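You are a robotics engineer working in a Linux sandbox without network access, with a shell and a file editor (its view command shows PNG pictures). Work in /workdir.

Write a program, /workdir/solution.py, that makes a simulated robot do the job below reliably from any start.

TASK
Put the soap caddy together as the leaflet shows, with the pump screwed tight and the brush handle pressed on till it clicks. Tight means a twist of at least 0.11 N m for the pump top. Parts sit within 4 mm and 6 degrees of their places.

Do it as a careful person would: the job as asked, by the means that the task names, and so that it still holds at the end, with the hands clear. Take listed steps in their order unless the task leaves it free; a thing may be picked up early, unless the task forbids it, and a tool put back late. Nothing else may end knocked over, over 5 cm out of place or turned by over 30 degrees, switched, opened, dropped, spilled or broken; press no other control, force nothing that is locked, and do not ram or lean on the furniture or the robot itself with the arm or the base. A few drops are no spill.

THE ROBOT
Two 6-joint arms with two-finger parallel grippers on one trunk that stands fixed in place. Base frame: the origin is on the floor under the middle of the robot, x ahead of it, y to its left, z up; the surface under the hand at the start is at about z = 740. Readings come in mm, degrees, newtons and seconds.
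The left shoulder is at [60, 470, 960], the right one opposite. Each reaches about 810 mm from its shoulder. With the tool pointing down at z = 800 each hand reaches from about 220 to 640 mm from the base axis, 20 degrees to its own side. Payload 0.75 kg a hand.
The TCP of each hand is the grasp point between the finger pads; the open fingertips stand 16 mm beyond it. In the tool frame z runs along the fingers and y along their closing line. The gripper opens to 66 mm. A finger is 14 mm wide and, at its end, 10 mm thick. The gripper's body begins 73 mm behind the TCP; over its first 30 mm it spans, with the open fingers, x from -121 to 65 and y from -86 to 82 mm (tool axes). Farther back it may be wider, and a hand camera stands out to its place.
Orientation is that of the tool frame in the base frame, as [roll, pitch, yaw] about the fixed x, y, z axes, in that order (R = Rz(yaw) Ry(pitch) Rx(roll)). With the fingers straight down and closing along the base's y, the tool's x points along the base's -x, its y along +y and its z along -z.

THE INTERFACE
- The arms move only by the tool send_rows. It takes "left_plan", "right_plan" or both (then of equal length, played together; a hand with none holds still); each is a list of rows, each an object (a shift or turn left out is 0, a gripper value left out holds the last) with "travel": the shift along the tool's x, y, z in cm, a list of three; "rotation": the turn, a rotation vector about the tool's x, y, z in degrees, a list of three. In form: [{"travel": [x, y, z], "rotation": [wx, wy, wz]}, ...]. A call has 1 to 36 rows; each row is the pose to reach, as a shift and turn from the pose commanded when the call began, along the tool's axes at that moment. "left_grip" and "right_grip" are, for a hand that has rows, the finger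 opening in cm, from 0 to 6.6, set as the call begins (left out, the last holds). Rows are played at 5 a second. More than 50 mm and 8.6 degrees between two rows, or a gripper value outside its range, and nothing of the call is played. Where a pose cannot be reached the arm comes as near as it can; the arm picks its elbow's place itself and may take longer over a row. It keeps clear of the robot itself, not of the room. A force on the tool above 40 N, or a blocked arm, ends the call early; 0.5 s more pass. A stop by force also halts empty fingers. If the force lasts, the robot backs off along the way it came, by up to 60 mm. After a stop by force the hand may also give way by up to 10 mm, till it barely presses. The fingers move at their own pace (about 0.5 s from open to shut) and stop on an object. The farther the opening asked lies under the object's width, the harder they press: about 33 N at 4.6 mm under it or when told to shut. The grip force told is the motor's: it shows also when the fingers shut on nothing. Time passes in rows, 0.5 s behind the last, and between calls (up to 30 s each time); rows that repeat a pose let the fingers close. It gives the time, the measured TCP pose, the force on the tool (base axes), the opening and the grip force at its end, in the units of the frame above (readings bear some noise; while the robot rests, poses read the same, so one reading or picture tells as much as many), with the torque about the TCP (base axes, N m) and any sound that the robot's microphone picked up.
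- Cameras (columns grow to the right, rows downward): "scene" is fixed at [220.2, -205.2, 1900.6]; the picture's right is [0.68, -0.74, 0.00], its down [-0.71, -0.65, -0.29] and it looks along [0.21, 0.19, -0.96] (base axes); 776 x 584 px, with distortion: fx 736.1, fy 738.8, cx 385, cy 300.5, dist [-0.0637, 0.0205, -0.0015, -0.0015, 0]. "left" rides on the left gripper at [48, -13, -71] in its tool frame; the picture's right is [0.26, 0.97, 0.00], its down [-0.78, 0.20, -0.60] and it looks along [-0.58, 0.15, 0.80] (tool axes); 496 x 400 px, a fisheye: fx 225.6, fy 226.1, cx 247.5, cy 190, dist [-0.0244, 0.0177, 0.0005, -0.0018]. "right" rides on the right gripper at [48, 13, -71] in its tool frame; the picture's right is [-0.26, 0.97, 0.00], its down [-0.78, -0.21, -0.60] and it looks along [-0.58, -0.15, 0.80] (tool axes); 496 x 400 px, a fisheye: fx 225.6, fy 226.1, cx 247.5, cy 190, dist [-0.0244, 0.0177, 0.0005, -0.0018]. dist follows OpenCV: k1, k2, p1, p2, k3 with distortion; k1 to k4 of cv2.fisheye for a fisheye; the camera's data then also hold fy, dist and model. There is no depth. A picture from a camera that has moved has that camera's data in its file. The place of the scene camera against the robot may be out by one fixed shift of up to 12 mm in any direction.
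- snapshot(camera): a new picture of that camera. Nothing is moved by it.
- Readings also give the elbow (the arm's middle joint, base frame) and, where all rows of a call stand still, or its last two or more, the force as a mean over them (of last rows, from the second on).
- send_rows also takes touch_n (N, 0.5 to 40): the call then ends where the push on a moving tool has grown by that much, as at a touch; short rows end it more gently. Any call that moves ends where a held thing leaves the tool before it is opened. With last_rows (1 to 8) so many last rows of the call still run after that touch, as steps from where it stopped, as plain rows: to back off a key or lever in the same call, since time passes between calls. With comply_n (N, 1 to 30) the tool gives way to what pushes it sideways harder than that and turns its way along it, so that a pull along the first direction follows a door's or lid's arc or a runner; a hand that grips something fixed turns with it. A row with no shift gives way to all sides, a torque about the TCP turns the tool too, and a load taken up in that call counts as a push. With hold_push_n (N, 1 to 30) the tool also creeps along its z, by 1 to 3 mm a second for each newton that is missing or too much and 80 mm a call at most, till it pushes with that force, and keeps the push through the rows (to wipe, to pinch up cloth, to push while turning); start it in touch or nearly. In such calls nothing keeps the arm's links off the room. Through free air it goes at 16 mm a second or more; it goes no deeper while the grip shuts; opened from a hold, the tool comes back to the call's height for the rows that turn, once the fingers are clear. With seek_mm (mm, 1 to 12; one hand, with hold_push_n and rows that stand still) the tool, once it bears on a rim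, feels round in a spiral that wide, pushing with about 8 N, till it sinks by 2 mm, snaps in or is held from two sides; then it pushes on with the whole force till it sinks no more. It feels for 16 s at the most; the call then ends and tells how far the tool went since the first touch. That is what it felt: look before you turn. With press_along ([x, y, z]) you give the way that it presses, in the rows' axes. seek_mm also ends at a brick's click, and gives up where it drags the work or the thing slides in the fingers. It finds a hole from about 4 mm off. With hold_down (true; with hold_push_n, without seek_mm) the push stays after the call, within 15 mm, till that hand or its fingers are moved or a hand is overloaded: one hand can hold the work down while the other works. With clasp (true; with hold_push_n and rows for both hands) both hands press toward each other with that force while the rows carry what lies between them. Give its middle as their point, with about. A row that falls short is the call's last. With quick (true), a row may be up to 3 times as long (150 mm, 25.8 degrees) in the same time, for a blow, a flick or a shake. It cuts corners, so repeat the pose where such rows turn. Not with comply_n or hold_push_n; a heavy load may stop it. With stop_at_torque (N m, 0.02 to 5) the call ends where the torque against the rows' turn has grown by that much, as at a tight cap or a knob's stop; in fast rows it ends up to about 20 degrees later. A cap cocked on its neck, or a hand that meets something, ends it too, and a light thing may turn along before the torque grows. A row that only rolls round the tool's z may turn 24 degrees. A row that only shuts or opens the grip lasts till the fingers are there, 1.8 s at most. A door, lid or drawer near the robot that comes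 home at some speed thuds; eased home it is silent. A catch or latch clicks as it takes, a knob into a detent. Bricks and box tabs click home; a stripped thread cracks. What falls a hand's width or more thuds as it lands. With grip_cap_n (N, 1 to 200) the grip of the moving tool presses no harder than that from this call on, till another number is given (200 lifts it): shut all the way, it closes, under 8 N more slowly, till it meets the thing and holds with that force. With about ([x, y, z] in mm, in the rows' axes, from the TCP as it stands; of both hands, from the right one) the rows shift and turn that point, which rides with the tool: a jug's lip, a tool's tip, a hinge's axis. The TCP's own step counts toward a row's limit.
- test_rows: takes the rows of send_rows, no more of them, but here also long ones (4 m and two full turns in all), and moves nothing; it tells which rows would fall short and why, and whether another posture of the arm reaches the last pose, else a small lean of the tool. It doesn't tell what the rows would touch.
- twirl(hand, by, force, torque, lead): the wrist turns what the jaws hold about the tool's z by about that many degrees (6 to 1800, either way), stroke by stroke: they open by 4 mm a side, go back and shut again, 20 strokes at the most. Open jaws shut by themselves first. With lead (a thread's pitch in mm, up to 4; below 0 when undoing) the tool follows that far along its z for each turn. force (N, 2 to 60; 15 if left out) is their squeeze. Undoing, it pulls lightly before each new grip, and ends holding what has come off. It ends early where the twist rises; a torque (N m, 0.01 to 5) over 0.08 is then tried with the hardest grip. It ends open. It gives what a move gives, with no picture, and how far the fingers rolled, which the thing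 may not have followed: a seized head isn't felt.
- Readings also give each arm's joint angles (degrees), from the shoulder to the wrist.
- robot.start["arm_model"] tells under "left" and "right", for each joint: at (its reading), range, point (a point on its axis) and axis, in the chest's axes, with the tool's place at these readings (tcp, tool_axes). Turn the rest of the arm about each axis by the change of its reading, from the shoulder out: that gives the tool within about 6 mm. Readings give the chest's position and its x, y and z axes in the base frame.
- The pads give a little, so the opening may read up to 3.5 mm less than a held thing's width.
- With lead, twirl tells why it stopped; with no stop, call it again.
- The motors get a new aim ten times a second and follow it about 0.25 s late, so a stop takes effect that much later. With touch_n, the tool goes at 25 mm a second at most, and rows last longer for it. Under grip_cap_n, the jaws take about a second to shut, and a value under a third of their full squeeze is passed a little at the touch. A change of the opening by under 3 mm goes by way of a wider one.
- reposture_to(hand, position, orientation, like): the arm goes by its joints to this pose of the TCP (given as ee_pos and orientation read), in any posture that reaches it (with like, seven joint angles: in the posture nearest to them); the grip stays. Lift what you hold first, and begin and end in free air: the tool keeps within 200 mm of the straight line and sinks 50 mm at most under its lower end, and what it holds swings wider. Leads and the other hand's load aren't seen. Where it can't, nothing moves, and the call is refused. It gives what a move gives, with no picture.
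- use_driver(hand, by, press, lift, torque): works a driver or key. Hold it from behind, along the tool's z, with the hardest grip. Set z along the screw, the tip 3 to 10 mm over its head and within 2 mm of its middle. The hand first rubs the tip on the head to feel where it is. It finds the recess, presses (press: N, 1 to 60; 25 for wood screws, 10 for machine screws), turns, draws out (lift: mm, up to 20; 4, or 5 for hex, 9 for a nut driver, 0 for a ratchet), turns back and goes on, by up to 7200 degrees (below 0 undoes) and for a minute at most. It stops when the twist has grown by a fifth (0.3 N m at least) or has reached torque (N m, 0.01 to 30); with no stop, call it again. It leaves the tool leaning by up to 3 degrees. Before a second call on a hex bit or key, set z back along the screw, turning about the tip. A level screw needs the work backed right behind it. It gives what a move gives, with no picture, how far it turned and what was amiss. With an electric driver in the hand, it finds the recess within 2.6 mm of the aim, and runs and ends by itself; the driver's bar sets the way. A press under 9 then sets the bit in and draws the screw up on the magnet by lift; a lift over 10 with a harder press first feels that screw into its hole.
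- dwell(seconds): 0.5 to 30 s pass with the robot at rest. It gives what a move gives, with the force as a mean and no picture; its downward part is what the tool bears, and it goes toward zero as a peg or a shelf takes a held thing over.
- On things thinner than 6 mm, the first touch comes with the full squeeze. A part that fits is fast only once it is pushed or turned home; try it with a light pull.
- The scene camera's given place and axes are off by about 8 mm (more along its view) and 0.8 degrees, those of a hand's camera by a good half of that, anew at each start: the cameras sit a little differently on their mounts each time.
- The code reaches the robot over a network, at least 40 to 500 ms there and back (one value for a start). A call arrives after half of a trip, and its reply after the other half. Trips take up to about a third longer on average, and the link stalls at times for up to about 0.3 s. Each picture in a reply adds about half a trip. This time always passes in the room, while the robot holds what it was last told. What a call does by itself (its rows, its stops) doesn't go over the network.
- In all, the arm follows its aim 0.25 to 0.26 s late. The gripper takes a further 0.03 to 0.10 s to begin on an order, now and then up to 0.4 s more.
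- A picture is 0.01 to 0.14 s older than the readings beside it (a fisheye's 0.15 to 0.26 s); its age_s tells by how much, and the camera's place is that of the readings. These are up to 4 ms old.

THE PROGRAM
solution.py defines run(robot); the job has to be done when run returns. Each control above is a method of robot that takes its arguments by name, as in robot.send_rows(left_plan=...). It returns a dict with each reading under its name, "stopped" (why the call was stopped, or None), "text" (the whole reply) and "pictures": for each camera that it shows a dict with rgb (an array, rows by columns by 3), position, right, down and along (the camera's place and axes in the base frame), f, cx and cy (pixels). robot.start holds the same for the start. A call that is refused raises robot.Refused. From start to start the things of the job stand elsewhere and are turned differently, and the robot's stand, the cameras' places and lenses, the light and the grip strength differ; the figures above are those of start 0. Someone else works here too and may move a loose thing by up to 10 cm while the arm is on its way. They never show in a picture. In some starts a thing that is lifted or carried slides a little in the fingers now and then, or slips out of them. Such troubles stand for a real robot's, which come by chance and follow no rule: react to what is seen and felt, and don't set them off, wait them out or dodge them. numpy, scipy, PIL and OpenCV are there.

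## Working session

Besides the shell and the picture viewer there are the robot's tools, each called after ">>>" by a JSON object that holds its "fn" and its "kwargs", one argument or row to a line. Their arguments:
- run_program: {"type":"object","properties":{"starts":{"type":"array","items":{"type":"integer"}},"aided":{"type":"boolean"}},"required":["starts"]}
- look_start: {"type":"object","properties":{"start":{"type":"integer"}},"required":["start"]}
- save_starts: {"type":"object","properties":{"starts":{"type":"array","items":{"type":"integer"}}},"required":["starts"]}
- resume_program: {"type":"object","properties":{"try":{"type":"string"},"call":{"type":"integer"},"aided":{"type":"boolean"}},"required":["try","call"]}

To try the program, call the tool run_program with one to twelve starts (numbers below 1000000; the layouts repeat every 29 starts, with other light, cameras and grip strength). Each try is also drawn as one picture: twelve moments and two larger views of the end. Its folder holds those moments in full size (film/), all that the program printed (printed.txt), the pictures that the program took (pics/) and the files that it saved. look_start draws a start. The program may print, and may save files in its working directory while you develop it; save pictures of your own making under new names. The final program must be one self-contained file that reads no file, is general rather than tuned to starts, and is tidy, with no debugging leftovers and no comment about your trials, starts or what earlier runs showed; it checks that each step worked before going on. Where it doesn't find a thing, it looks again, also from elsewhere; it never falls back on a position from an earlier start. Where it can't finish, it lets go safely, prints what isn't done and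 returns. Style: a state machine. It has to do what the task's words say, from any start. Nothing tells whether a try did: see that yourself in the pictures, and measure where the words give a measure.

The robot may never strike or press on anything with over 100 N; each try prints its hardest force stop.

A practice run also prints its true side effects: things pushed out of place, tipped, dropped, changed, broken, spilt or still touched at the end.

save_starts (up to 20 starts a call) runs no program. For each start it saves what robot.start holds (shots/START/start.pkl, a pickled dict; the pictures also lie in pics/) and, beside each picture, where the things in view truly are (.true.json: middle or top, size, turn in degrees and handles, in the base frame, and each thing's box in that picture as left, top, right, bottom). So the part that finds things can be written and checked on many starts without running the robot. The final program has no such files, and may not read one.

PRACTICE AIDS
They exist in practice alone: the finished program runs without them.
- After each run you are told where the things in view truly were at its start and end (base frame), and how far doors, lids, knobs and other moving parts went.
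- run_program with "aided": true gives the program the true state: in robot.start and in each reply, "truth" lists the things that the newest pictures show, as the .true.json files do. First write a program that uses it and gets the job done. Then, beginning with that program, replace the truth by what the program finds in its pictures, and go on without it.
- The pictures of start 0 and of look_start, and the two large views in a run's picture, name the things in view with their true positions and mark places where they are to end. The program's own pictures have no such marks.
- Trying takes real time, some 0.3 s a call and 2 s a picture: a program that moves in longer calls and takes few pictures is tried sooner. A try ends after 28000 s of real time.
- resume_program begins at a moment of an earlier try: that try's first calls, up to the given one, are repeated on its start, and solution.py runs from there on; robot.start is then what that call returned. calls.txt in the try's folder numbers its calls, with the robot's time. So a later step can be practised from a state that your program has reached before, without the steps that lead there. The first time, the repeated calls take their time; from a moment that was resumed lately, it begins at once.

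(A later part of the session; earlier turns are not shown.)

```bash
cd /workdir && cat src/f_plan.py
```

```text
from e_world import *
# ---------------------------------------------------------------- grips and places

FINGERTIP = np.array([0.0, 0.0, 16.5])
WIDE = 66.0
X, Y = I3[0], I3[1]


class Grip(NamedTuple):
    tool: np.ndarray  # the tool's pose in the part's frame
    width: float
    opening: float  # with which the fingers come and go
    cost: float


def pinches(point, closing, toward, width, depth, leans, cost=0.0, berth=12.0):
    """Grips on a point, depth behind the fingertips: from the given direction, leaning about the closing line."""
    grips = []
    for lean in leans:
        z = from_vector(closing * lean) @ toward
        R = np.column_stack([np.cross(closing, z), closing, z])
        grips.append(Grip(pose(point - R @ (FINGERTIP - depth * UP), R), width, min(WIDE, width + berth), cost))
    return grips


def round_grips(height, width, depth, leans, cost=0.0, berth=12.0):
    """Grips from all sides on something that is round about the part's z."""
    return [g for a in range(0, 360, 15) for g in pinches(height * UP, rot_z(a) @ Y, -UP, width, depth, leans, cost, berth)]


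def spread(limit, step):
    return np.arange(-limit, limit + 1, step)


def plate_grips(point, closing, toward, width, cost):
    """Grips across a plate, with the fingertips level with its back, on which the point lies."""
    return [g for u in SIDES for lean in spread(48, 8)
            for g in pinches(point - toward * (1.2 + 0.06 * abs(lean)), u * closing, toward, width, 0, [lean], cost)]


STEEP, SIDEWAYS = spread(60, 10), [u * a for u in SIDES for a in range(75, 181, 15)]
GRIPS = {
    "grid": [g for x in (0, -8, 8, -14, 14, -35, 35, -60, 60, -85, 85) for g in plate_grips(x * X, Y, -UP, 57.8, abs(x) / 30)]
            + [g for u, v, x in itertools.product(SIDES, SIDES, (-60, -20, 20, 60))
               for g in pinches(np.array([x, 18 * v, 4]), u * UP, -v * Y, 8, 6, spread(45, 15), 1 + abs(x) / 30)],
    "frame": [g for u in SIDES for x in (0, -25, 25, -55, 55, -80, 80) for skew, z, depth in ((0, 42, 12), (-9, 50, 6), (9, 50, 6))
              for g in pinches(np.array([x, 0, z]), u * rot_x(skew) @ Y, rot_x(skew) @ -UP, 57.8, depth, spread(56, 8),
                               (x / 40) ** 2 + abs(skew) / 4)]
             + [g for u, v, x in itertools.product(SIDES, SIDES, (0, -40, 40, -75, 75))
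                for g in pinches(np.array([x, 27 * v, 30]), u * UP, -v * Y, 60, 12, spread(45, 15), 1 + (x / 50) ** 2)],
    "partition 1": [g for u in SIDES for y in (0, -14, 14) for skew in (0, -7, 7) for z, cost in ((52, 0), (62, 0.7), (70, 1.5))
                    for g in pinches(np.array([0, y, z]), u * rot_y(skew) @ X, rot_y(skew) @ -UP, 5, 8, spread(70, 10),
                                     cost + abs(y) / 20 + abs(skew) / 3, 14)]
                   + [g for u, v, z in itertools.product(SIDES, SIDES, (15, 37, 59))
                      for g in pinches(np.array([0, 17 * v, z]), u * X, -v * Y, 5, 8, spread(45, 15), 1, 14)]
                   + [g for v in SIDES for z in (10, 22, 37, 52, 66) for g in plate_grips(np.array([2.5 * v, 0, z]), Y, v * X, 51, 1 + abs(z - 37) / 30)],
    "bottle": round_grips(73, 48.6, 8, STEEP) + round_grips(103, 21.6, 6, STEEP, 1.0, 16) + round_grips(40, 48.6, 10, SIDEWAYS, 0.5),
    "head": round_grips(36.5, 9.2, 5, spread(25, 5), 0.0, 10) + round_grips(25.5, 47.7, 6, [*spread(60, 15), *SIDEWAYS], 1.0),
    "handle": round_grips(42, 39.6, 12, STEEP) + round_grips(43, 39.6, 7, [*STEEP, *SIDEWAYS], 0.7) + round_grips(9, 27, 7, SIDEWAYS, 1.0),
    "pump": round_grips(66, 29.5, 10, spread(140, 10)),
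    "rail": [g for x in (0, -22, 22, -44, 44) for a in range(0, 360, 10) for skew in (0, -20, 20, -35, 35)
             for g in pinches(np.array([x, 0, RAIL_BAR]), rot_x(a) @ Y, rot_x(a) @ -UP, 18, 7, [skew], abs(x) / 40 + abs(skew) / 30)],
}
GRIPS["partition 2"] = GRIPS["partition 1"]


class Place(NamedTuple):
    holder: object  # the part that takes it, or None for a pose in the base frame
    seat: np.ndarray  # its pose there
    gates: tuple = ()  # the heights over the seat at which it meets its guides
    turns: tuple = (0,)  # the turns about its own z that make no difference
    play: float = 0.0  # how far it can shift in its guides
    push: float = 5.0  # the newtons that take it home

    @property
    def entry(self):
        return max(self.gates, default=0)

    def turned(self, angle):
        return self._replace(seat=self.seat @ pose(R=rot_z(angle)))


ROUND, TWO_WAYS = tuple(range(0, 360, 15)), (0, 180)
PLACES = {"grid": Place("dish", pose((0, CELL_Y, DISH_FLOOR)), (17,), TWO_WAYS, 1.3),
          "frame": Place("dish", pose((0, CELL_Y, DISH_FLOOR + 8)), (9,), TWO_WAYS, 1.3),
          "partition 1": Place("frame", pose((-SLOT_X, 0, 0)), (60,), TWO_WAYS, 0.8),
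          "partition 2": Place("frame", pose((SLOT_X, 0, 0)), (60,), TWO_WAYS, 0.8),
          "bottle": Place("frame", pose((-CELL_X, 0, 0)), (74,), ROUND, 2.6),
          "pump": Place("bottle", pose((0, 0, 47.5)), (62.5, 5.5), ROUND, 0.8),
          "head": Place("frame", pose((CELL_X, 0, 0)), (60,), ROUND, 3.0),
          "handle": Place("head", pose((0, 0, 30.1)), (12,), ROUND, 0.3, 25),
          "rail": Place("dish", pose((0, SOCKET_Y, DISH_FLOOR)), (26,), TWO_WAYS, 0.8, 12)}


# ---------------------------------------------------------------- planning

def block(low, high, berth):
    s = Shape(berth)
    s.box(GROUND, low, high, 0)
    s.points = s.done().corners
    return s, I4


FURNITURE = [block((150, -900, 600), (1200, 900, TABLE), 0), block((-300, -700, 600), (178, 700, 835), 10)]
SIDE_BENCH = block((150, 0, TABLE), (1200, 600, TABLE + 90), 0)[0]
PARK = {hand: inverse(hand, pose((300, SHOULDER[hand][1], 980), DOWN)) for hand in HANDS}
STANDOFF, RISE, HOVER = 55.0, 35.0, 14.0


def other(hand):
    return HANDS[hand == "left"]


def clearance(moving, fixed, limit):
    """The least gap between two lists of things, less their berths, and limit at the most."""
    centres = np.array([apply(M, shape.middle) for shape, M in fixed])
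    sizes = np.array([shape.radius + shape.berth for shape, _ in fixed])
    for shape, M in moving:
        for i in np.flatnonzero(norm(centres - apply(M, shape.middle)) < sizes + shape.radius + shape.berth + limit):
            thing, D = fixed[i][0], inv(fixed[i][1]) @ M
            berth = shape.berth + thing.berth
            if (np.abs(apply(D, shape.middle) - thing.middle) < thing.high - thing.middle + shape.radius + berth + limit).all():
                limit = thing.gap(apply(D, shape.points), limit + berth) - berth
                limit = shape.gap(apply(inv(D), thing.points), limit + berth) - berth
    return limit


def strain(q):
    """How ill a posture suits fine work: stretched out, near a joint's end or with a straight wrist. Infinite if it is none."""
    if q is None or (q < JOINT_MIN).any() or (q > JOINT_MAX).any():
        return np.inf
    ends = np.maximum(0, 1 - np.minimum(q - JOINT_MIN, JOINT_MAX - q) / [10, 10, 25, 10, 10, 15])
    return 3 * ends @ ends + 4 * max(0, 1 - abs(q[4]) / 25) ** 2 + (q[3] / 90) ** 2 + 0.3 * (q[5] / 160) ** 2


def sunk(name, grip):
    """How far a part reaches in between the fingers, near enough to be touched by them."""
    x, y, z = (apply(inv(grip.tool), SHAPES[name].points) - FINGERTIP).T
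    return -z[(np.abs(x) < 9 - 0.3 * z) & (np.abs(y) > grip.width / 2 - 8) & (np.abs(y) < grip.opening / 2 + 12)].min(initial=-5)


def backed(M, distance):
    return M @ pose(-distance * UP)


class Planner:
    """Chooses ways and viewpoints that the arms reach and that keep clear of everything."""

    def __init__(self, world):
        self.world = world
        self.area = np.array([[250.0, -330], [600, 330]])

    def loose(self, without=()):
        """The parts that no hand holds."""
        return self.world.parts([*without, *(n for hand in HANDS for n in self.world.riders(hand))])

    def obstacles(self, without=()):
        """Those parts, the furniture, and the benches to both sides with whatever may stand on them."""
        sides = max(self.area[1, 1], 330) + 60, min(self.area[0, 1], -330) - 660
        return self.loose(without) + FURNITURE + [(SIDE_BENCH, pose((0, y, 0))) for y in sides]

    def load(self, hand):
        """The parts in a hand, with their poses in the tool's frame."""
        back = inv(self.world.where(hand))
        return [(SHAPES[n], back @ self.world.where(n)) for n in self.world.riders(hand)]

    def moving(self, hand, q, opening=None):
        things = arm_things(hand, q, self.world.opening[hand] if opening is None else opening)
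        return things[:3] + [(shape, things[0][1] @ M) for shape, M in self.load(hand)]

    def goal(self, place):
        """The pose of a place; if its holder isn't in its own place yet, the pose that it will have."""
        holder = place.holder
        if holder in PLACES and self.world.holder[holder] != PLACES[holder].holder:
            return self.goal(PLACES[holder]) @ place.seat
        return (I4 if holder is None else self.world.where(holder)) @ place.seat

    def miss(self, name):
        """How a part lies against its place, turned as near as may be: shift and turn."""
        place = PLACES[name]
        D = inv(self.goal(place)) @ self.world.where(name)
        yaw = heading(D[:3, 0])
        return between(I4, D @ pose(R=rot_z(-yaw if place.turns == ROUND else wrapped(yaw, 180) - yaw)))

    def seated(self, name):
        miss = self.miss(name)
        return norm(miss[:2]) < PLACES[name].play + 3 and -12 < miss[2] < 3 and norm(miss[3:]) < 5

    def rise(self, name):
        """How far a part has to go straight up to be clear of the others."""
        M, others = self.world.where(name), self.loose([name] + self.world.riders(name))
        return next((h for h in np.arange(RISE, 120, 10) if clearance([(SHAPES[name], shifted(M, h * UP))], others, 6) >= 6), RISE)

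    # -- ways

    def raised(self, hand, q, height):
        """A posture with the tool that much higher, drawn in if it has to be."""
        M = shifted(forward(hand, q), height * UP)
        inward = unit((SHOULDER[hand] - backed(M, HAND)[:3, 3]) * [1, 1, 0])
        for pull in range(0, 200, 10):
            lifted = inverse(hand, shifted(M, pull * inward), q)
            if lifted is not None and lifted[2] > min(q[2], 30) and (lifted[3:] > JOINT_MIN[3:]).all() and (lifted[3:] < JOINT_MAX[3:]).all():
                return lifted
        return q

    def route(self, hand, end, opening=None):
        """Postures that lead an arm to the posture end, well clear of things; None if there are none."""
        start = self.world.joints(hand)
        fixed = self.obstacles() + self.moving(other(hand), self.world.joints(other(hand))) + self.world.arm(other(hand))[3:]
        load, opening = self.load(hand), self.world.opening[hand] if opening is None else opening

        def gap(q, limit):
            things = arm_things(hand, q, opening)
            return clearance(things[:3] + [(shape, things[0][1] @ M) for shape, M in load], fixed, limit)

        def length(a, b):
            return np.abs(b - a) @ [9, 9, 7, 3, 4, 2.5]

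        ends = [(start, gap(start, 20)), (end, gap(end, 20))]
        if ends[1][1] < 0:
            return None

        @functools.lru_cache(maxsize=None)
        def free(a, b, margin):
            a, b, done = np.array(a), np.array(b), 0.0
            while done < length(a, b):
                q = a + (b - a) * done / length(a, b)
                need = min(margin, *(g - 1.5 + 0.05 * length(q, e) for e, g in ends))
                room = gap(q, need + 45) - need
                if room < 0:
                    return False
                done += max(room, 10)
            return True

        heights = (70, 120, 180) if self.world.lost else (0, 30, 70, 120, 180)
        outs, ins = ([self.raised(hand, q, h) for h in heights] for q in (start, end))
        ways = [[start, a, b, end] for a in outs for b in ins]
        ways += [[start, a, c, b, end] for a in outs for b in ins for c in (self.raised(hand, (a + b) / 2, 90), PARK[hand])]
        ways.sort(key=lambda way: sum(length(a, b) + 40 * (length(a, b) > 1) for a, b in zip(way, way[1:])))
        for margin, way in itertools.product((20, 8), ways):
            if all(free(tuple(a), tuple(b), margin) for a, b in zip(way, way[1:])):
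                return [b for a, b in zip(way, way[1:]) if length(a, b) > 1] or [end]
        return None

    # -- viewpoints

    def viewpoint(self, hand, subjects, point, keep_off=(), shun=()):
        """The posture from which a hand's camera tells most about how the subjects (shapes with poses) lie at a point.

        keep_off are things to come, which it leaves room for and looks past; shun are postures not to take again.
        """
        world = self.world
        fixed = self.obstacles()
        sight = unit(np.array([-0.36, 0, 0.93]))
        options = []
        for azimuth, slope, distance, roll in itertools.product(range(0, 360, 30), (20, 35, 55), (160, 210, 270, 340), range(0, 360, 90)):
            R = rot_z(azimuth) @ rot_y(90 + slope) @ rot_z(roll) @ aligning(sight, UP)
            M = pose(point - R @ (distance * sight + world.mount(hand)[:3, 3]), R)
            q = inverse(hand, M)
            if strain(q) < 4 and all(np.abs(q - s).max() > 25 for s in shun):
                options.append((q, M))
        hiding = self.loose() + list(keep_off[:3]) + list(subjects)
        scored = []
        for q, M in options:
            eye = M @ world.mount(hand)
            doubt = sum(np.linalg.inv(self.information(eye, hiding + [(finger_shape(WIDE), M)], *s, point)) for s in subjects)
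            weights = np.array([1, 1, 0.5, 1, 1, 1])
            scored.append((np.log(np.diag(doubt) @ weights) + 0.15 * strain(q) + 0.002 * np.abs(q - world.joints(hand)).max(), q))
        for _, q in sorted(scored, key=lambda s: s[0]):
            things = arm_things(hand, q, WIDE)[:3]
            if clearance(things, fixed, 15) >= 15 and clearance(things, keep_off, 10) >= 10:
                return q
        return None

    @staticmethod
    def information(eye, things, shape, M, point):
        """What the edges of a shape that are in sight tell about its shift at a point and its turn."""
        points, stretches, _ = shape.samples(apply(inv(M), eye[:3, 3]))
        step = len(points) // 60 + 1
        points, stretches = apply(M, points[::step]), stretches[::step] @ M[:3, :3].T * step
        far, rays = norm(points - eye[:3, 3]), unit(points - eye[:3, 3])
        local = rays @ eye[:3, :3]
        seen = (local[:, 2] > 0.55) & (np.abs(local[:, 1]) < 0.7) & (cast_all(things, eye[:3, 3], rays)[0] > far - 1.5)
        across = np.cross(stretches, rays)[seen]
        rates = np.c_[unit(across), np.radians(np.cross(points[seen] - point, unit(across)))]
        return (rates.T * norm(across) * (150 / far[seen]) ** 3) @ rates / 10 + np.eye(6) / 4


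class Leg(NamedTuple):
    """A move of a part in one grip. With a grip of no width the part is dragged."""

    cost: float
    hand: str
    grip: Grip
    place: Place
    then: object = None  # the leg of the other hand, which takes the part over in the air


class Moves:
    """Finds the cheapest way to bring a part to its place: in one grip, from hand to hand, or by a spot on the table."""

    def __init__(self, planner, name, failed):
        """failed are legs that led to trouble; grips like theirs cost more."""
        world = planner.world
        self.planner, self.world, self.name, self.shape, self.failed = planner, world, name, SHAPES[name], failed
        self.others, self.obstacles = (things([name] + world.riders(name)) for things in (planner.loose, planner.obstacles))
        self.source, self.memo = Place(None, world.where(name), (planner.rise(name) - HOVER,)), {}
        self.ends = [Place(None, planner.goal(PLACES[name].turned(a)), PLACES[name].gates, (a,)) for a in PLACES[name].turns]
        self.holder = world.holder[name] if world.holder[name] in HANDS else None
        self.all = self.legs(GRIPS[name])
        self.first = self.all
        if self.holder:
            width = world.opening[self.holder]
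            grip = Grip(inv(self.source.seat) @ world.where(self.holder), width, min(WIDE, width + 12), 0)
            self.first = [Leg(0, self.holder, grip, self.source)]

    def legs(self, grips):
        return [Leg(g.cost + self.shyness(hand, g), hand, g, self.source) for hand in HANDS for g in grips]

    def shyness(self, hand, grip):
        return 1.5 * sum(leg.hand == hand and np.abs((leg.grip.tool - grip.tool) * [50, 50, 50, 1]).max() < 15 for leg in self.failed)

    # -- costs

    def remembered(self, function, leg, place):
        if place is self.source and self.holder:
            return 0.0
        M, lift = place.seat @ leg.grip.tool, max(RISE, place.entry + HOVER)
        key = function.__name__, leg.hand, lift, leg.grip.width, (np.round(M[:3] * [50, 50, 50, 1]) + 0.0).tobytes()
        if key not in self.memo:
            self.memo[key] = function(leg, M, lift, place)
        return self.memo[key]

    def reach(self, leg, place):
        """The cost of the postures that grip the part at a place, come and go there, and rise from there."""
        def reach(leg, M, lift, _):
            cost = 0.5 * (1 + M[2, 2]) + strain(inverse(leg.hand, M)) if M[2, 2] < 0.2 else np.inf
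            if cost < np.inf and strain(inverse(leg.hand, backed(M, STANDOFF))) < np.inf:
                return cost + 0.3 * strain(inverse(leg.hand, shifted(M, (lift + 6) * UP)))
            return np.inf

        return self.remembered(reach, leg, place)

    def room(self, leg, place):
        """The cost of how near those postures come to things."""
        def room(leg, M, lift, place):
            least, grip = 10, leg.grip
            for N, lifted in ((M, False), (backed(M, 15), False), (backed(M, STANDOFF), False),
                              (shifted(M, lift / 2 * UP), True), (shifted(M, lift * UP), True)):
                q = inverse(leg.hand, N)
                if q is None:
                    return np.inf
                things = arm_things(leg.hand, q, grip.width if lifted else grip.opening)[:3]
                things[0] = things[0][0], shifted(N, 3 * UP)  # the fingertips may touch what the part stands on
                least = clearance(things, self.obstacles, least)
                if not lifted and not (leg.hand == self.holder and leg.grip is self.first[0].grip):
                    least = clearance([(finger_shape(grip.opening), N), things[1]], [(self.shape, place.seat)], least - 2) + 2
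                if least < 1:
                    return np.inf
            return 4 / least - 0.4

        return self.remembered(room, leg, place)

    def ranked(self, legs, *also):
        """The legs that can be done, the cheapest first, with the costs at their places and at those other places."""
        heap = [(leg.cost + sum(self.reach(leg, p) for p in (*also, leg.place)), i, False) for i, leg in enumerate(legs)]
        heapq.heapify(heap)
        while heap and heap[0][0] < np.inf:
            cost, i, whole = heapq.heappop(heap)
            if whole:
                yield legs[i]._replace(cost=cost)
                continue
            for place in (*also, legs[i].place):
                cost += self.room(legs[i], place) if cost < np.inf else 0
            heapq.heappush(heap, (cost, i, True))

    def cheapest(self, legs, count):
        """For each hand the cheapest so many of the legs that differ in their grips."""
        found = {}
        for hand in HANDS:
            goal = len(found) + count
            for leg in self.ranked([leg for leg in legs if leg.hand == hand]):
                found.setdefault((hand, id(leg.grip)), leg)
                if len(found) == goal:
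                    break
        return list(found.values())

    def to_ends(self, legs):
        return [leg._replace(place=end) for leg in legs for end in self.ends]

    def true_end(self, leg):
        return leg._replace(place=PLACES[self.name].turned(*leg.place.turns))

    # -- ways

    def direct(self):
        legs = [leg for leg in self.first if self.reach(leg, self.source) < np.inf]
        if self.holder:
            legs = [leg._replace(cost=2 * self.shyness(leg.hand, leg.grip)) for leg in legs]
        leg = next(self.ranked(self.to_ends(legs), self.source), None)
        return leg and self.true_end(leg)

    def handover(self):
        """The first leg of a way from hand to hand, at the cost of both."""
        takes = self.cheapest(self.first, 120)
        gives = self.cheapest(self.to_ends([leg for leg in self.all if leg.grip.tool[2, 2] < 0.2 and leg.hand != self.holder]), 120)
        if not takes or not gives:
            return None
        A, B = (np.array([leg.grip.tool for leg in legs]) for legs in (takes, gives))
        apart = (A[:, :3, 2] @ B[:, :3, 2].T < 0.45) & (norm((A @ [0, 0, 8, 1])[:, None] - B @ [0, 0, 8, 1]) > 17)
        pairs = sorted((takes[i].cost + gives[j].cost, i, j) for i, j in zip(*np.nonzero(apart)) if takes[i].hand != gives[j].hand)
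        fitting = []
        for cost, i, j in pairs[:1500]:
            a, b = ([(shape, backed(leg.grip.tool, d)) for d in (0, 25) for shape in (finger_shape(leg.grip.opening), BODY[leg.hand])]
                    for leg in (takes[i], gives[j]))
            gap = clearance(a[:2], b[:2], 15)
            gap = min(clearance(a[:2], b[2:], gap), clearance(a[2:], b[:2], gap)) if gap > 5 else gap
            if gap > 5:
                fitting.append((cost + 15 / gap - 1, takes[i], gives[j]))
            if len(fitting) == 25:
                break
        meetings = [(cost + extra + self.reach(a, spot) + self.reach(b, spot), a, b, spot)
                    for cost, a, b in sorted(fitting, key=lambda f: f[0])[:10] for extra, spot in self.meeting_spots(a, b)]
        best = None
        for cost, a, b, spot in sorted(meetings, key=lambda m: m[0])[:300]:
            if cost < (best.cost if best else np.inf) and clearance([(self.shape, spot.seat)], self.obstacles, 25) >= 25:
                cost += 3 * (self.room(a, spot) + self.room(b, spot))
                if cost < (best.cost if best else np.inf):
                    best = Leg(cost, a.hand, a.grip, spot, self.true_end(b))
        return best

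    def meeting_spots(self, a, b):
        """Places low over the table where two grips come from their arms' own sides, each with the cost of its height."""
        left, right = (leg.grip.tool[:3, 2] for leg in sorted((a, b), key=lambda leg: leg.hand))
        across, ahead = unit(right - left), unit(right + left + 1e-3)
        ahead = unit(ahead - across * (ahead @ across))
        random, low, high = self.world.random, *self.planner.area
        for _ in range(100):
            R = from_vector(random.normal(0, 18, 3)) @ rot_y(random.uniform(110, 190)) @ np.array([np.cross(across, ahead), across, ahead])
            middle = random.uniform((low[0] + 70, -120, TABLE + 50), (low[0] + 260, 120, TABLE + 220))
            yield (middle[2] - TABLE - 50) / 120, Place(None, pose(middle - R @ self.shape.middle, R))

    def by_table(self, takes, rest, seats):
        """The cheapest of the takes with a seat on the table as its end, at the cost of both legs."""
        gives = self.cheapest(self.to_ends(self.from_above(self.all, rest)), 25)
        ways = []
        for seat in itertools.islice(seats, 300 if takes and gives else 0):
            spot = Place(None, seat)
            ways.append((sum(min(leg.cost + self.reach(leg, spot) for leg in legs) for legs in (takes, gives)), spot))
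        best = None
        for cost, spot in sorted(ways, key=lambda w: w[0])[:25]:
            if cost < (best.cost if best else np.inf):
                first, second = (next(self.ranked([leg._replace(place=spot) for leg in legs]), None) for legs in (takes, gives))
                if first and second and (not best or first.cost + second.cost < best.cost):
                    best = first._replace(cost=first.cost + second.cost)
        return best

    @staticmethod
    def from_above(legs, rest):
        """The legs whose grips suit a part that lies on the table in that way."""
        return [leg for leg in legs if (rest @ leg.grip.tool)[2, 2] < -0.4
                and apply(rest @ leg.grip.tool, finger_shape(leg.grip.opening).corners)[:, 2].min() > -2]

    def within(self, seat, gap):
        corners = apply(seat, self.shape.corners)[:, :2]
        return (corners > self.planner.area[0]).all() and (corners < self.planner.area[1]).all() \
            and clearance([(self.shape, seat)], self.others, gap) >= gap

    def detour(self):
        """A leg that sets the part down on a free spot."""
        if self.name not in RESTS:
            return None
        random = self.world.random
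        rest = max(RESTS[self.name][0], key=lambda r: r[2, :3] @ self.source.seat[2, :3])
        seats = (resting(self.name, rest, random.uniform(*self.planner.area), random.uniform(0, 360)) for _ in range(4000))
        return self.by_table(self.cheapest(self.from_above(self.first, rest), 25), rest, (s for s in seats if self.within(s, 25)))

    def drag(self):
        """A leg that slides a flat part over the table, with the fingertips on top of it."""
        M, random = self.source.seat, self.world.random
        corners, middle = apply(M, self.shape.corners), apply(M, self.shape.middle)
        if self.holder or corners[:, 2].max() > TABLE + 11:
            return None
        top = corners[np.argsort(corners[:, 2])[-4:]]
        points = [top.mean(0) + f * (corner - top.mean(0)) for corner in top for f in (0.2, 0.5, 0.7)]
        grips = [g._replace(tool=inv(M) @ g.tool) for point, a, lean in itertools.product(points, range(0, 360, 20), (-60, -45, -30, 30, 45, 60))
                 for g in pinches(point + 7.3 * abs(np.sin(np.radians(lean))) * UP, rot_z(a) @ Y, -UP, 0, 0, [lean], 0, 4)]

        def seats():
            for shift, turn in zip(random.uniform(-120, 120, (1500, 2)), random.uniform(-50, 50, 1500)):
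                way = [shifted(*spun(M, middle, [f * turn]), [*(f * shift), 0]) for f in (1, 0.7, 0.4, 0.15)]
                if all(self.within(N, gap) for N, gap in zip(way, (15, 10, 6, 2))):
                    yield way[0]

        return self.by_table(self.cheapest(self.legs(grips), 25), shifted(M, -np.r_[M[:2, 3], TABLE]), seats())

    def best(self, toll):
        """The first leg of the cheapest way, or None; a second leg costs toll more."""
        best = self.direct()
        for way, extra in ((self.detour, toll), (self.handover, toll), (self.drag, toll + 4)):
            if not best or best.cost > extra + 1.5:
                leg = way()
                if leg and (not best or leg.cost + extra < best.cost):
                    best = leg._replace(cost=leg.cost + extra)
        return best
```

```bash
cd /workdir && cat src/g_arm.py src/h_job.py
```

```text
from f_plan import *
# ---------------------------------------------------------------- moving and looking

STIFFNESS = np.array([3.5, 3.8, 3.8, 3.2, 3.8, 0.19])  # of the joints, N m a degree
RUN_UP = np.array([0.5, 0.6, 0.7, 0.7, 0.7, 0.7])


class Trouble(Exception):
    """Something didn't go as planned."""


def tool_read(reading, hand):
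    return pose(reading[f"{hand}_ee_pos"], Rotation.from_euler("xyz", reading[f"{hand}_orientation"], degrees=True).as_matrix())


def joints_read(reading, hand):
    """An arm's joint angles; the tool's pose tells them more finely than their own reading."""
    q = np.array(reading[f"{hand}_joint angles"])[[0, 1, 3, 4, 5, 6]] * JOINT_SIGN[hand]
    fine = inverse(hand, tool_read(reading, hand), q)
    return fine if fine is not None and np.abs(fine - q).max() < 0.3 else q


def dead_band(hand, q):
    """The middle and the half width of the range in which each joint rests off its command."""
    elbow, wrist, M = arm_links(hand, q)
    out, fore = rot_z(q[0])[:, 0], rot_z(q[0]) @ rot_y(q[1] + q[2]) @ rot_z(q[3])
    upper, lower, tool = (elbow - SHOULDER[hand]) @ out / 300, (wrist - elbow) @ out / 300, M[:3, 2] @ out
    load, weight = 0.6 * upper + 0.4 * lower + 0.1 * tool, np.cross(UP, M[:3, 2])
    middle = np.array([0, 1.55 * load, 0.38 * (lower + 0.25 * tool), 0.6 * weight @ fore[:, 2], 0.23 * weight @ fore[:, 1], 0])
    return middle, np.array([0.17, 0.1 + 0.9 * abs(load), 0.37, 0.2, 0.2, 0.16])


class Friction:
    """Learns by how much an arm's dead bands are shifted and widened, from where its joints come to rest."""

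    def __init__(self, hand):
        self.hand = hand
        self.x, self.P = np.r_[np.zeros(6), np.ones(6)], np.diag([0.3] * 6 + [0.2] * 6) ** 2

    def band(self, q):
        middle, half = dead_band(self.hand, q)
        return middle + self.x[:6], half * self.x[6:]

    def drift(self, sigma):
        self.P[:6, :6] += np.diag(sigma * np.array([0.6, 1, 1, 1, 1, 1])) ** 2

    def learn(self, q, command, way):
        """Takes in a posture that the joints slid into, each in its way (0 for one that didn't)."""
        middle, half = self.band(q)
        slid = way != 0
        H = np.c_[np.eye(6), -np.diag(way * dead_band(self.hand, q)[1])][slid]
        scatter = np.linalg.pinv(jacobian(self.hand, q, forward(self.hand, q)[:3, 3]), 0.01) * ([0.35] * 3 + [0.12] * 3)
        spread = H @ self.P @ H.T + (scatter @ scatter.T + 0.06**2 * np.eye(6))[np.ix_(slid, slid)]
        miss = (q - command - middle + way * half)[slid]
        if slid.any() and np.abs(miss).max() < 1.5:
            gain = self.P @ H.T @ np.linalg.inv(spread)
            self.x, self.P = self.x + gain @ miss, self.P - gain @ H @ self.P


def eased(points, hand, pace):
    """Rows along a path of joint angles: at most pace mm a row, starting and ending gently."""
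    points = np.vstack([np.linspace(a, b, 2 + int(np.abs(b - a).max() / 3)) for a, b in zip(points, points[1:])])
    poses = [forward(hand, q) for q in points]
    steps = [between(a, b) for a, b in zip(poses, poses[1:])]
    length = np.r_[0, np.cumsum([max(norm(d[:3]), 4.2 * norm(d[3:]), 3.5 * np.abs(b - a).max(), 1e-6)
                                 for d, a, b in zip(steps, points, points[1:])])]
    marks = [0.0]
    while marks[-1] < length[-1] - 0.01:
        left = length[-1] - marks[-1]
        marks.append(marks[-1] + min(pace, 6 + marks[-1], 1.0 + 0.5 * left, left))
    return np.column_stack([np.interp(marks[1:] or marks, length, c) for c in points.T])


class Rig:
    """Moves the arms to true poses, leading each joint by its friction, and feeds what is read and seen to the estimate."""

    def __init__(self, robot):
        self.robot, self.world = robot, World(robot.start["pictures"]["scene"])
        self.planner = Planner(self.world)
        self.friction = {hand: Friction(hand) for hand in HANDS}
        self.take(robot.start)
        self.command = {hand: self.world.q[hand] - dead_band(hand, self.world.q[hand])[0] for hand in HANDS}

    def take(self, reading):
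        self.reading = reading
        for hand in HANDS:
            self.world.read(hand, joints_read(reading, hand), reading[f"{hand}_gripper_width"])

    def force(self, hand):
        return np.array(self.reading.get(f"{hand}_mean force", self.reading[f"{hand}_wrist_force"]), float)

    def send(self, hand, commands, **options):
        """Plays rows of commanded joint angles."""
        rows = []
        for a, b in zip([self.command[hand], *commands], commands):
            d = between(forward(hand, a), forward(hand, b))
            rows += list(np.linspace(a, b, 2 + int(max(norm(d[:3]) / 48, norm(d[3:]) / 8.3)))[1:])
        for first in range(0, len(rows), 36):
            back = inv(forward(hand, self.command[hand]))
            steps = [back @ forward(hand, q) for q in rows[first:first + 36]]
            plan = [{"travel": (D[:3, 3] / 10).tolist(), "rotation": to_vector(D[:3, :3]).tolist()} for D in steps]
            self.take(self.robot.send_rows(**{f"{hand}_plan": plan}, **options))
            self.command[hand] = rows[first:first + 36][-1]
            if self.reading["stopped"]:
                self.command[hand] = self.world.q[hand]
                self.friction[hand].drift(0.5)
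                raise Trouble(f"the {hand} arm stopped: {self.reading['stopped']}")

    def play(self, hand, postures, touching=False, pushes=0.0, at_point=FINGERTIP, **options):
        """Goes through postures (true joint angles), one a row. A joint that has hardly to move is left to stick.

        pushes are the newtons with which a point of the tool is to bear down in each row.
        """
        friction, start = self.friction[hand], self.world.q[hand]
        at, way, run, commands = start.copy(), np.zeros(6), np.zeros(6), []
        for true, push in zip(postures, np.broadcast_to(pushes, len(postures))):
            q = true - self.world.joint_error(hand)
            step = q - at
            onward = step * way > 0
            going = onward | (np.abs(step) > 0.12)
            run[going] = (onward * run + np.abs(step))[going]
            way[going], at[going] = np.sign(step)[going], q[going]
            middle, half = friction.band(q)
            torque = -push * np.degrees(jacobian(hand, true, apply(forward(hand, true), at_point))[2]) / 1000
            commands.append(at - middle + way * half + torque / STIFFNESS)
        self.send(hand, commands, **options)
        friction.drift(np.clip(0.01 * np.abs(at - start).max(), 0.02, 0.25))
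        self.note = self.world.q[hand] - at, way * (run > 0.4)  # DEV
        if not touching:
            friction.learn(self.world.q[hand], commands[-1], way * (run > 0.4))

    def posture(self, hand, M):
        q = inverse(hand, M, self.world.joints(hand))
        if q is None:
            raise Trouble(f"the {hand} arm doesn't reach")
        return q

    def line(self, hand, M, pace=12, **options):
        """Moves the tool straight to a pose."""
        start = self.world.where(hand)
        d = between(start, M)
        way = [self.posture(hand, start @ nudge(f * d)) for f in np.linspace(0, 1, 2 + int(norm(d[:3]) / 12))]
        self.play(hand, eased(way, hand, pace), **options)

    def press(self, hand, M, force, point):
        """Takes the tool to a pose where it is in touch, and lets a point of it (in its frame) bear down with a force."""
        postures = eased([self.world.joints(hand), self.posture(hand, M)], hand, 4)
        pushes = np.r_[np.zeros(len(postures)), np.linspace(0, force, 2 + int(force / 4))[1:], force, force]
        self.play(hand, postures[np.minimum(np.arange(len(pushes)), len(postures) - 1)], True, pushes, point)

    def arrive(self, hand, M, point, along, within, tries=3):
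        """Brings the tool to a pose from which it will go along a direction, till a point (in its frame) is within so many mm.

        A joint at rest jumps when it breaks free, so all of them take a short run-up, as much along that direction as may be.
        """
        q = self.posture(hand, M)
        J = jacobian(hand, q, apply(M, point))
        sideways = I3 - np.outer(along, along)
        ahead = np.linalg.pinv(J, 0.01) @ np.r_[6 * along, 0, 0, 0]
        runs = [np.where(np.abs(ahead) > 0.2, np.sign(ahead), signs) * np.maximum(np.abs(ahead), RUN_UP)
                for signs in itertools.product(SIDES, repeat=6)]
        run = min(runs, key=lambda r: norm(sideways @ J[:3] @ r) - 0.5 * along @ J[:3] @ r)
        for _ in range(tries):
            now = self.world.where(hand)
            miss = apply(now, point) - apply(M, point)
            if norm(sideways @ miss) < within and abs(miss @ along) < 1 + within and norm(between(now, M)[3:]) < 0.3 + 0.2 * within:
                return
            start = eased([self.world.joints(hand), q - run], hand, 10)
            self.play(hand, np.r_[start[:max(1, len(start) - 3)], [q - f * run for f in (1, 1, 0.6, 0.3, 0.13, 0.04, 0)]])
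            print("    arrive", apply(self.world.where(hand), point) - apply(M, point), self.note[0] * 10)  # DEV

    def travel(self, hand, q, opening=None):
        """Takes an arm to a posture by a clear way; the other arm makes room if it has to."""
        way = self.planner.route(hand, q, opening)
        if way is None and np.abs(self.world.joints(other(hand)) - PARK[other(hand)]).max() > 5 and not self.world.riders(other(hand)):
            self.travel(other(hand), PARK[other(hand)])
            way = self.planner.route(hand, q, opening)
        if way is None:
            raise Trouble(f"the {hand} arm has no clear way")
        self.play(hand, eased([self.world.joints(hand), *way], hand, 30), **({} if opening is None else {f"{hand}_grip": opening / 10}))

    def relax(self, hand):
        """Lets an arm stop pushing."""
        self.play(hand, np.array([self.world.joints(hand)]), touching=True)

    def fingers(self, hand, opening, **options):
        self.send(hand, [self.command[hand]], **{f"{hand}_grip": float(opening) / 10}, **options)
        return self.world.opening[hand]

    def views(self, *cameras):
        pictures = [self.robot.snapshot(camera=camera)["pictures"][camera] for camera in cameras]
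        return [self.world.view(camera, cam) for camera, cam in zip(cameras, pictures)]

    def look(self, cameras, *first):
        """Takes pictures and refines the estimate with them. Gives the parts that were seen."""
        return {name for view in self.views(*cameras) for name in self.world.look(view, first)}
from g_arm import *
# ---------------------------------------------------------------- the job

TABLE_SPOTS = [np.array([x, y]) for x in (330, 510, 690) for y in (-340, -170, 0, 170, 340)]
LEAFLET_SPOTS = [np.array([x, y]) for x in (700, 840) for y in (-80, 180)]
COLLAR_GRIP, OVER_NOZZLE, PITCH = 76.0, 47.0, 3.0
SCREW_PUSH, TIGHT_READING = 21.0, 0.15


class Job:
    """The state machine. Each state is a method that gives the next state, or None at the end."""

    def __init__(self, robot):
        self.rig = Rig(robot)
        self.world, self.planner = self.rig.world, self.rig.planner
        self.todo, self.troubles = list(PLACES), 0
        self.name = self.plan = self.area = None

    def run(self, state):
        while state:
            try:
                state = state()
            except Trouble as trouble:
                print(state.__name__, self.name, str(trouble)[:130])
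                self.troubles += 1
                state = self.recover if self.troubles < 8 else None

    # -- helpers

    @property
    def hand(self):
        return self.plan.hand

    def grip_pose(self):
        """Where the tool is to grip the part."""
        return self.world.where(self.name) @ self.plan.grip.tool

    def goal(self):
        """Where the part is to end, turned as near as may be to how it is held."""
        goal = self.planner.goal(self.plan.place)
        if self.plan.place.turns == ROUND:
            return goal @ pose(R=rot_z(heading(goal[:3, :3].T @ self.world.where(self.name)[:3, 0])))
        return goal

    def planned_goal(self):
        return self.planner.goal(self.plan.place) @ pose(R=rot_z(self.plan.turn if self.plan.place.turns == ROUND else 0))

    def over_seat(self, height, goal=None):
        """The tool's pose that holds the part so high over its seat."""
        return shifted(self.goal() if goal is None else goal, height * UP) @ inv(self.world.where(self.name)) @ self.world.where(self.hand)

    def miss(self):
        """How the part lies against its seat: shift and turn."""
        return between(self.goal(), self.world.where(self.name))

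    def sense(self):
        return self.name in self.rig.look((self.hand, other(self.hand)), self.plan.place.holder, self.name)

    # -- states

    def survey(self):
        rig, world = self.rig, self.world
        for hand in HANDS:
            rig.play(hand, eased([world.joints(hand), PARK[hand]], hand, 30), **{f"{hand}_grip": WIDE / 10})
        view, = rig.views("scene")
        for name in RESTS:
            if not (world.find(view, name, LEAFLET_SPOTS, 140) if name == "leaflet" else world.find(view, name, TABLE_SPOTS, 95)):
                print("not found", name)  # DEV
        corners = np.vstack([apply(M, shape.corners)[:, :2] for shape, M in world.parts(["leaflet"])])
        self.area = corners.min(0), corners.max(0)
        return self.calibrate

    def calibrate(self):
        """Shows each hand's camera the table from a few sides, which tells how its arm's readings are off."""
        rig, world = self.rig, self.world
        for hand, side in zip(HANDS, (1, -1)):
            for i, (x, y, z, yaw, lean) in enumerate(((400, 190, 960, -35, 0), (420, 90, 930, 25, -20), (400, 170, 920, -90, 15))):
                M = pose((x, side * y, z), rot_z(side * yaw) @ rot_y(lean) @ DOWN)
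                rig.travel(hand, inverse(hand, M))
                view, = rig.views(hand)
                if i == 0:
                    world.find_fingers(view)
                world.look(view)
            rig.travel(hand, PARK[hand])
        return self.choose

    def choose(self):
        """Plans the next move of a part."""
        if not self.todo:
            return self.finish
        world, planner = self.world, self.planner
        self.name = name = self.todo[0]
        covering = [n for n in self.todo if n in RESTS and n != name and name in RESTS
                    and clearance([(SHAPES[name], shifted(world.where(name), 10 * UP))], [(SHAPES[n], world.where(n))], 3) < 3]
        self.plan = None
        if covering:
            self.name = name = covering[0]
        else:
            self.plan = planner.direct(name, PLACES[name])
        if name.startswith("partition") and "partition 1" in self.todo:
            world.swap("partition 1", "partition 2")
            swapped = planner.direct(name, PLACES[name])
            if swapped and (not self.plan or swapped.cost < self.plan.cost):
                self.plan = swapped
            else:
                world.swap("partition 1", "partition 2")
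        if name in RESTS and (not self.plan or self.plan.cost > 7):
            detour = planner.detour(name, PLACES[name], self.area)
            if detour and (not self.plan or detour.cost < self.plan.cost + 3):
                self.plan = detour
        if not self.plan:
            raise Trouble(f"no hand reaches the {name}")
        return self.approach

    def approach(self):
        rig, world, name, hand = self.rig, self.world, self.name, self.hand
        rig.travel(hand, inverse(hand, backed(self.grip_pose(), STANDOFF)), WIDE)
        world.loosen(name, [1.5, 1.5, 0.3, 0.3, 0.3, 1])
        if name not in rig.look([hand], name):
            raise Trouble(f"the {name} isn't where it was")
        rig.line(hand, backed(self.grip_pose(), sunk(name, self.plan.grip) + 8), **{f"{hand}_grip": self.plan.grip.opening / 10})
        rig.look([hand], name)
        return self.grip

    def grip(self):
        rig, world, name, hand, grip = self.rig, self.world, self.name, self.hand, self.plan.grip
        M = self.grip_pose()
        rig.arrive(hand, backed(M, sunk(name, grip) + 4), FINGERTIP, M[:3, 2], 1.0)
        over_table = apply(M, finger_shape(grip.opening).corners)[:, 2].min() - TABLE
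        rig.line(hand, shifted(M, -(over_table + 1.5) * UP) if over_table < 3 else M, 6, touching=True)
        print("  at grip", between(M, world.where(hand)), "tip", apply(world.where(hand), FINGERTIP)[2], rig.force(hand))  # DEV
        width = rig.fingers(hand, 0)
        print("  width", width, "of", grip.width, between(M, world.where(hand)), rig.reading[hand + "_grip_force"])  # DEV
        if not max(0.8, grip.width - 5) < width < grip.width + 3:
            raise Trouble(f"the fingers missed the {name}")
        off = apply(inv(M), apply(world.where(hand), FINGERTIP))[1] * M[:3, 1]
        world.put(name, shifted(world.where(name), off) @ pose(R=rot_z(-self.plan.turn if self.plan.place.turns == TWO_WAYS else 0)), hand, [1.5, 0.7, 1.5, 1.5, 2, 1.5])
        rig.friction[hand].drift(0.15)
        return self.lift

    def lift(self):
        rig = self.rig
        rig.line(self.hand, shifted(self.world.where(self.hand), RISE * UP), 8)
        rig.look([self.hand], self.name)
        print("  slid", between(inv(self.plan.grip.tool), inv(self.world.where(self.hand)) @ self.world.where(self.name)))  # DEV
        return self.carry

    def carry(self):
        self.rig.travel(self.hand, inverse(self.hand, self.over_seat(self.plan.place.entry + HOVER, self.planned_goal())))
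        self.world.loosen(self.name, [2, 0.3, 3, 0.5, 2, 0.5])
        return self.watch if self.plan.place.holder else self.insert

    def watch(self):
        """The free hand takes a place from which it sees the part go in."""
        world, place, hand, watcher = self.world, self.plan.place, self.hand, other(self.hand)
        poses = [self.over_seat(h) for h in (*place.gates, 0, place.entry + HOVER)] + [backed(self.over_seat(0), STANDOFF)]
        keep_off = [t for M in poses for t in arm_things(hand, self.rig.posture(hand, M), self.plan.grip.opening)[:3]]
        keep_off.append((SHAPES[self.name], world.where(self.name)))
        subjects = [(SHAPES[self.name], shifted(self.goal(), (place.gates[-1] + 4) * UP)), (SHAPES[place.holder], world.where(place.holder))]
        q = self.planner.viewpoint(watcher, subjects, self.goal()[:3, 3] + place.entry * UP, keep_off)
        self.rig.travel(watcher, PARK[watcher] if q is None else q, WIDE)
        return self.insert

    def insert(self):
        """Lines the part up over each of its guides and lowers it; where it catches, it is lifted and lined up anew."""
        rig, world, hand, place = self.rig, self.world, self.hand, self.plan.place
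        self.sense()
        print("  arrived", self.miss())  # DEV
        for gate in place.gates:
            for attempt in range(4):
                foot = apply(inv(world.where(hand)) @ world.where(self.name), (place.entry - gate) * UP)
                rig.arrive(hand, self.over_seat(gate + 5), foot, -UP, 1.5, 1)
                self.sense()
                print("  hover", self.miss(), np.sqrt(np.diag(world.doubt(self.name, (0, 0, 0), place.holder))))  # DEV
                rig.arrive(hand, self.over_seat(gate + 3), foot, -UP, 0.6, 4)
                print("  settled", self.miss())  # DEV
                rig.line(hand, self.over_seat(gate - 7), 3, touching=True)
                print("  entered", self.miss())  # DEV
                if self.miss()[2] < gate - 2:
                    break
            else:
                raise Trouble(f"the {self.name} doesn't go in")
        rig.line(hand, self.over_seat(0), 6, touching=True)
        print("  down", self.miss(), rig.force(hand), rig.reading.keys() - rig.robot.start.keys())  # DEV
        rig.press(hand, shifted(world.where(hand), -UP), place.push, (inv(world.where(hand)) @ world.where(self.name))[:3, 3])
        print("  pressed", self.miss(), rig.force(hand), [l for l in rig.reading["text"].split("\n") if not l.startswith(("left", "right", "chest", "time"))])  # DEV
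        world.loosen(self.name, [0.5, 0.3, 0.5, 0.5, 1, 0.5])
        self.sense()
        print("  seen", self.miss())  # DEV
        return self.release

    def release(self):
        rig, world, name, hand = self.rig, self.world, self.name, self.hand
        rig.relax(hand)
        rig.fingers(hand, self.plan.grip.opening)
        world.put(name, world.where(name), self.plan.place.holder, [1, 1, 0.7, 1, 1, 1])
        rig.line(hand, backed(world.where(hand), STANDOFF), 8)
        return self.check

    def check(self):
        self.sense()
        print("  placed", self.name, self.miss())  # DEV
        if self.plan.place.holder and self.name == "pump":
            return self.wind
        if self.plan.place.holder:
            self.todo.remove(self.name)
        return self.choose

    def over_collar(self, hand, height, roll):
        """The posture with the tool upright, so high over where it grips the pump's collar, and the wrist at that roll."""
        q = inverse(hand, pose(apply(self.world.where("pump"), (COLLAR_GRIP + height) * UP), DOWN))
        return None if q is None else np.r_[q[:5], roll]

    def wind(self):
        """Brings a hand over the pump, with the nozzle between the fingers and the wrist wound back."""
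        rig, world = self.rig, self.world
        hand = min(HANDS, key=lambda h: strain(self.over_collar(h, OVER_NOZZLE, 0)))
        self.plan = self.plan._replace(hand=hand)
        rig.travel(other(hand), PARK[other(hand)])
        rig.travel(hand, self.over_collar(hand, OVER_NOZZLE, self.first_roll()), WIDE)
        rig.look([hand], "pump")
        self.strokes = 0
        return self.stroke

    def first_roll(self):
        tool = forward(self.hand, self.over_collar(self.hand, 0, 0))
        return np.clip(heading(tool[:3, :3].T @ self.world.where("pump")[:3, 1]) % 180 - 180, -155, -25)

    def take_collar(self):
        rig, hand, roll = self.rig, self.hand, self.first_roll()
        way = [self.world.joints(hand)] + [self.over_collar(hand, h, roll) for h in (OVER_NOZZLE, OVER_NOZZLE / 2, 0)]
        rig.play(hand, eased(way, hand, 34), **{f"{hand}_grip": 4.8})
        rig.arrive(hand, forward(hand, way[-1]), np.zeros(3), -UP, 2.0)
        if not 25 < rig.fingers(hand, 0) < 32:
            raise Trouble("the fingers missed the pump's collar")

    def leave_collar(self, turned, sunk):
        rig, world, hand = self.rig, self.world, self.hand
        rig.relax(hand)
        rig.fingers(hand, 48)
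        world.put("pump", world.where("pump") @ pose(-sunk * UP, rot_z(-turned)), "bottle", [0.5, 0.5, 1.5, 0.5, 0.5, 6])
        rig.line(hand, backed(world.where(hand), OVER_NOZZLE))

    def stroke(self):
        """Half a turn of the pump. The hand bears down, so that the bottle stands still till the thread is tight."""
        rig, world, hand = self.rig, self.world, self.hand
        self.take_collar()
        start, twists = world.joints(hand), []
        down = (rig.posture(hand, shifted(world.where(hand), -PITCH / 2 * UP)) - start) * [1, 1, 1, 1, 1, 0]
        for rows in np.array_split(np.linspace(0, 1, 24), 3):
            rig.play(hand, start + rows[:, None] * (down + [0, 0, 0, 0, 0, 180]), True, SCREW_PUSH * np.minimum(0.4 + 10 * rows, 1), np.zeros(3))
            twists.append(rig.reading[f"{hand}_moment"][2])
        tight = np.mean(twists[1:]) > TIGHT_READING
        print("  twists", twists, rig.force(hand), (inv(world.where("bottle")) @ world.where("pump"))[:3, 3], world.where(hand)[:3, 3])  # DEV
        self.leave_collar(180, 0 if tight else PITCH / 2)
        self.strokes += 1
        if tight:
            rig.look([hand], "pump")
            return self.face
        if self.strokes > 12:
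            raise Trouble("the pump doesn't get tight")
        return self.stroke

    def face(self):
        """Turns the bottle by its pump till the nozzle points to the front, and sets it in the middle of its cell."""
        rig, world, hand = self.rig, self.world, self.hand
        goal = self.planner.goal(PLACES["bottle"])
        turn = (heading(world.where("pump")[:3, 0]) - heading(goal[:3, 0]) + 20) % 360 - 20
        off = (goal - world.where("bottle"))[:3, 3] * [1, 1, 0]
        print("  face", turn, off)  # DEV
        if abs(turn) < 3 and norm(off) < 1.5:
            self.todo.remove("pump")
            return self.choose
        self.take_collar()
        turn = min(turn, 160 - world.joints(hand)[5])
        end = rig.posture(hand, shifted(world.where(hand), off))
        rig.play(hand, eased([world.joints(hand), end + [0, 0, 0, 0, 0, turn]], hand, 34), True)
        world.put("bottle", shifted(world.where("bottle"), off), "frame", [1.5, 1.5, 0.3, 0.3, 0.3, 1])
        self.leave_collar(turn, 0)
        rig.look([hand], "bottle", "pump")
        return self.face

    def recover(self):
        rig, world, hand, name = self.rig, self.world, self.hand, self.name
        if world.riders(hand) and abs(world.opening[hand] - self.plan.grip.width) < 3.5:
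            rig.line(hand, shifted(world.where(hand), 15 * UP))
            return self.carry
        print("   was at", world.where(name)[:3, 3])  # DEV
        world.put(name, world.where(name), None, [5] * 6)
        rig.fingers(hand, self.plan.grip.opening)
        rig.line(hand, backed(world.where(hand), 30))
        for h in HANDS:
            rig.travel(h, PARK[h], WIDE)
        view, = rig.views("scene")
        print("truth", [(t["centre"], t["size"], t["yaw"]) for t in _robot.log[-1]["r"]["truth"] if _NAME.get(t["name"]) == name.split()[0] and "size" in t])  # DEV
        spot = [world.where(name)[:2, 3]]
        if name in RESTS and world.find(view, name, spot, 150) or name in FALLEN and world.find(view, name, spot, 150, True):
            return self.choose
        print("lost", name)

    def finish(self):
        for hand in HANDS:
            self.rig.travel(hand, PARK[hand])


def run(robot):
    job = Job(robot)
    job.run(job.survey)
```

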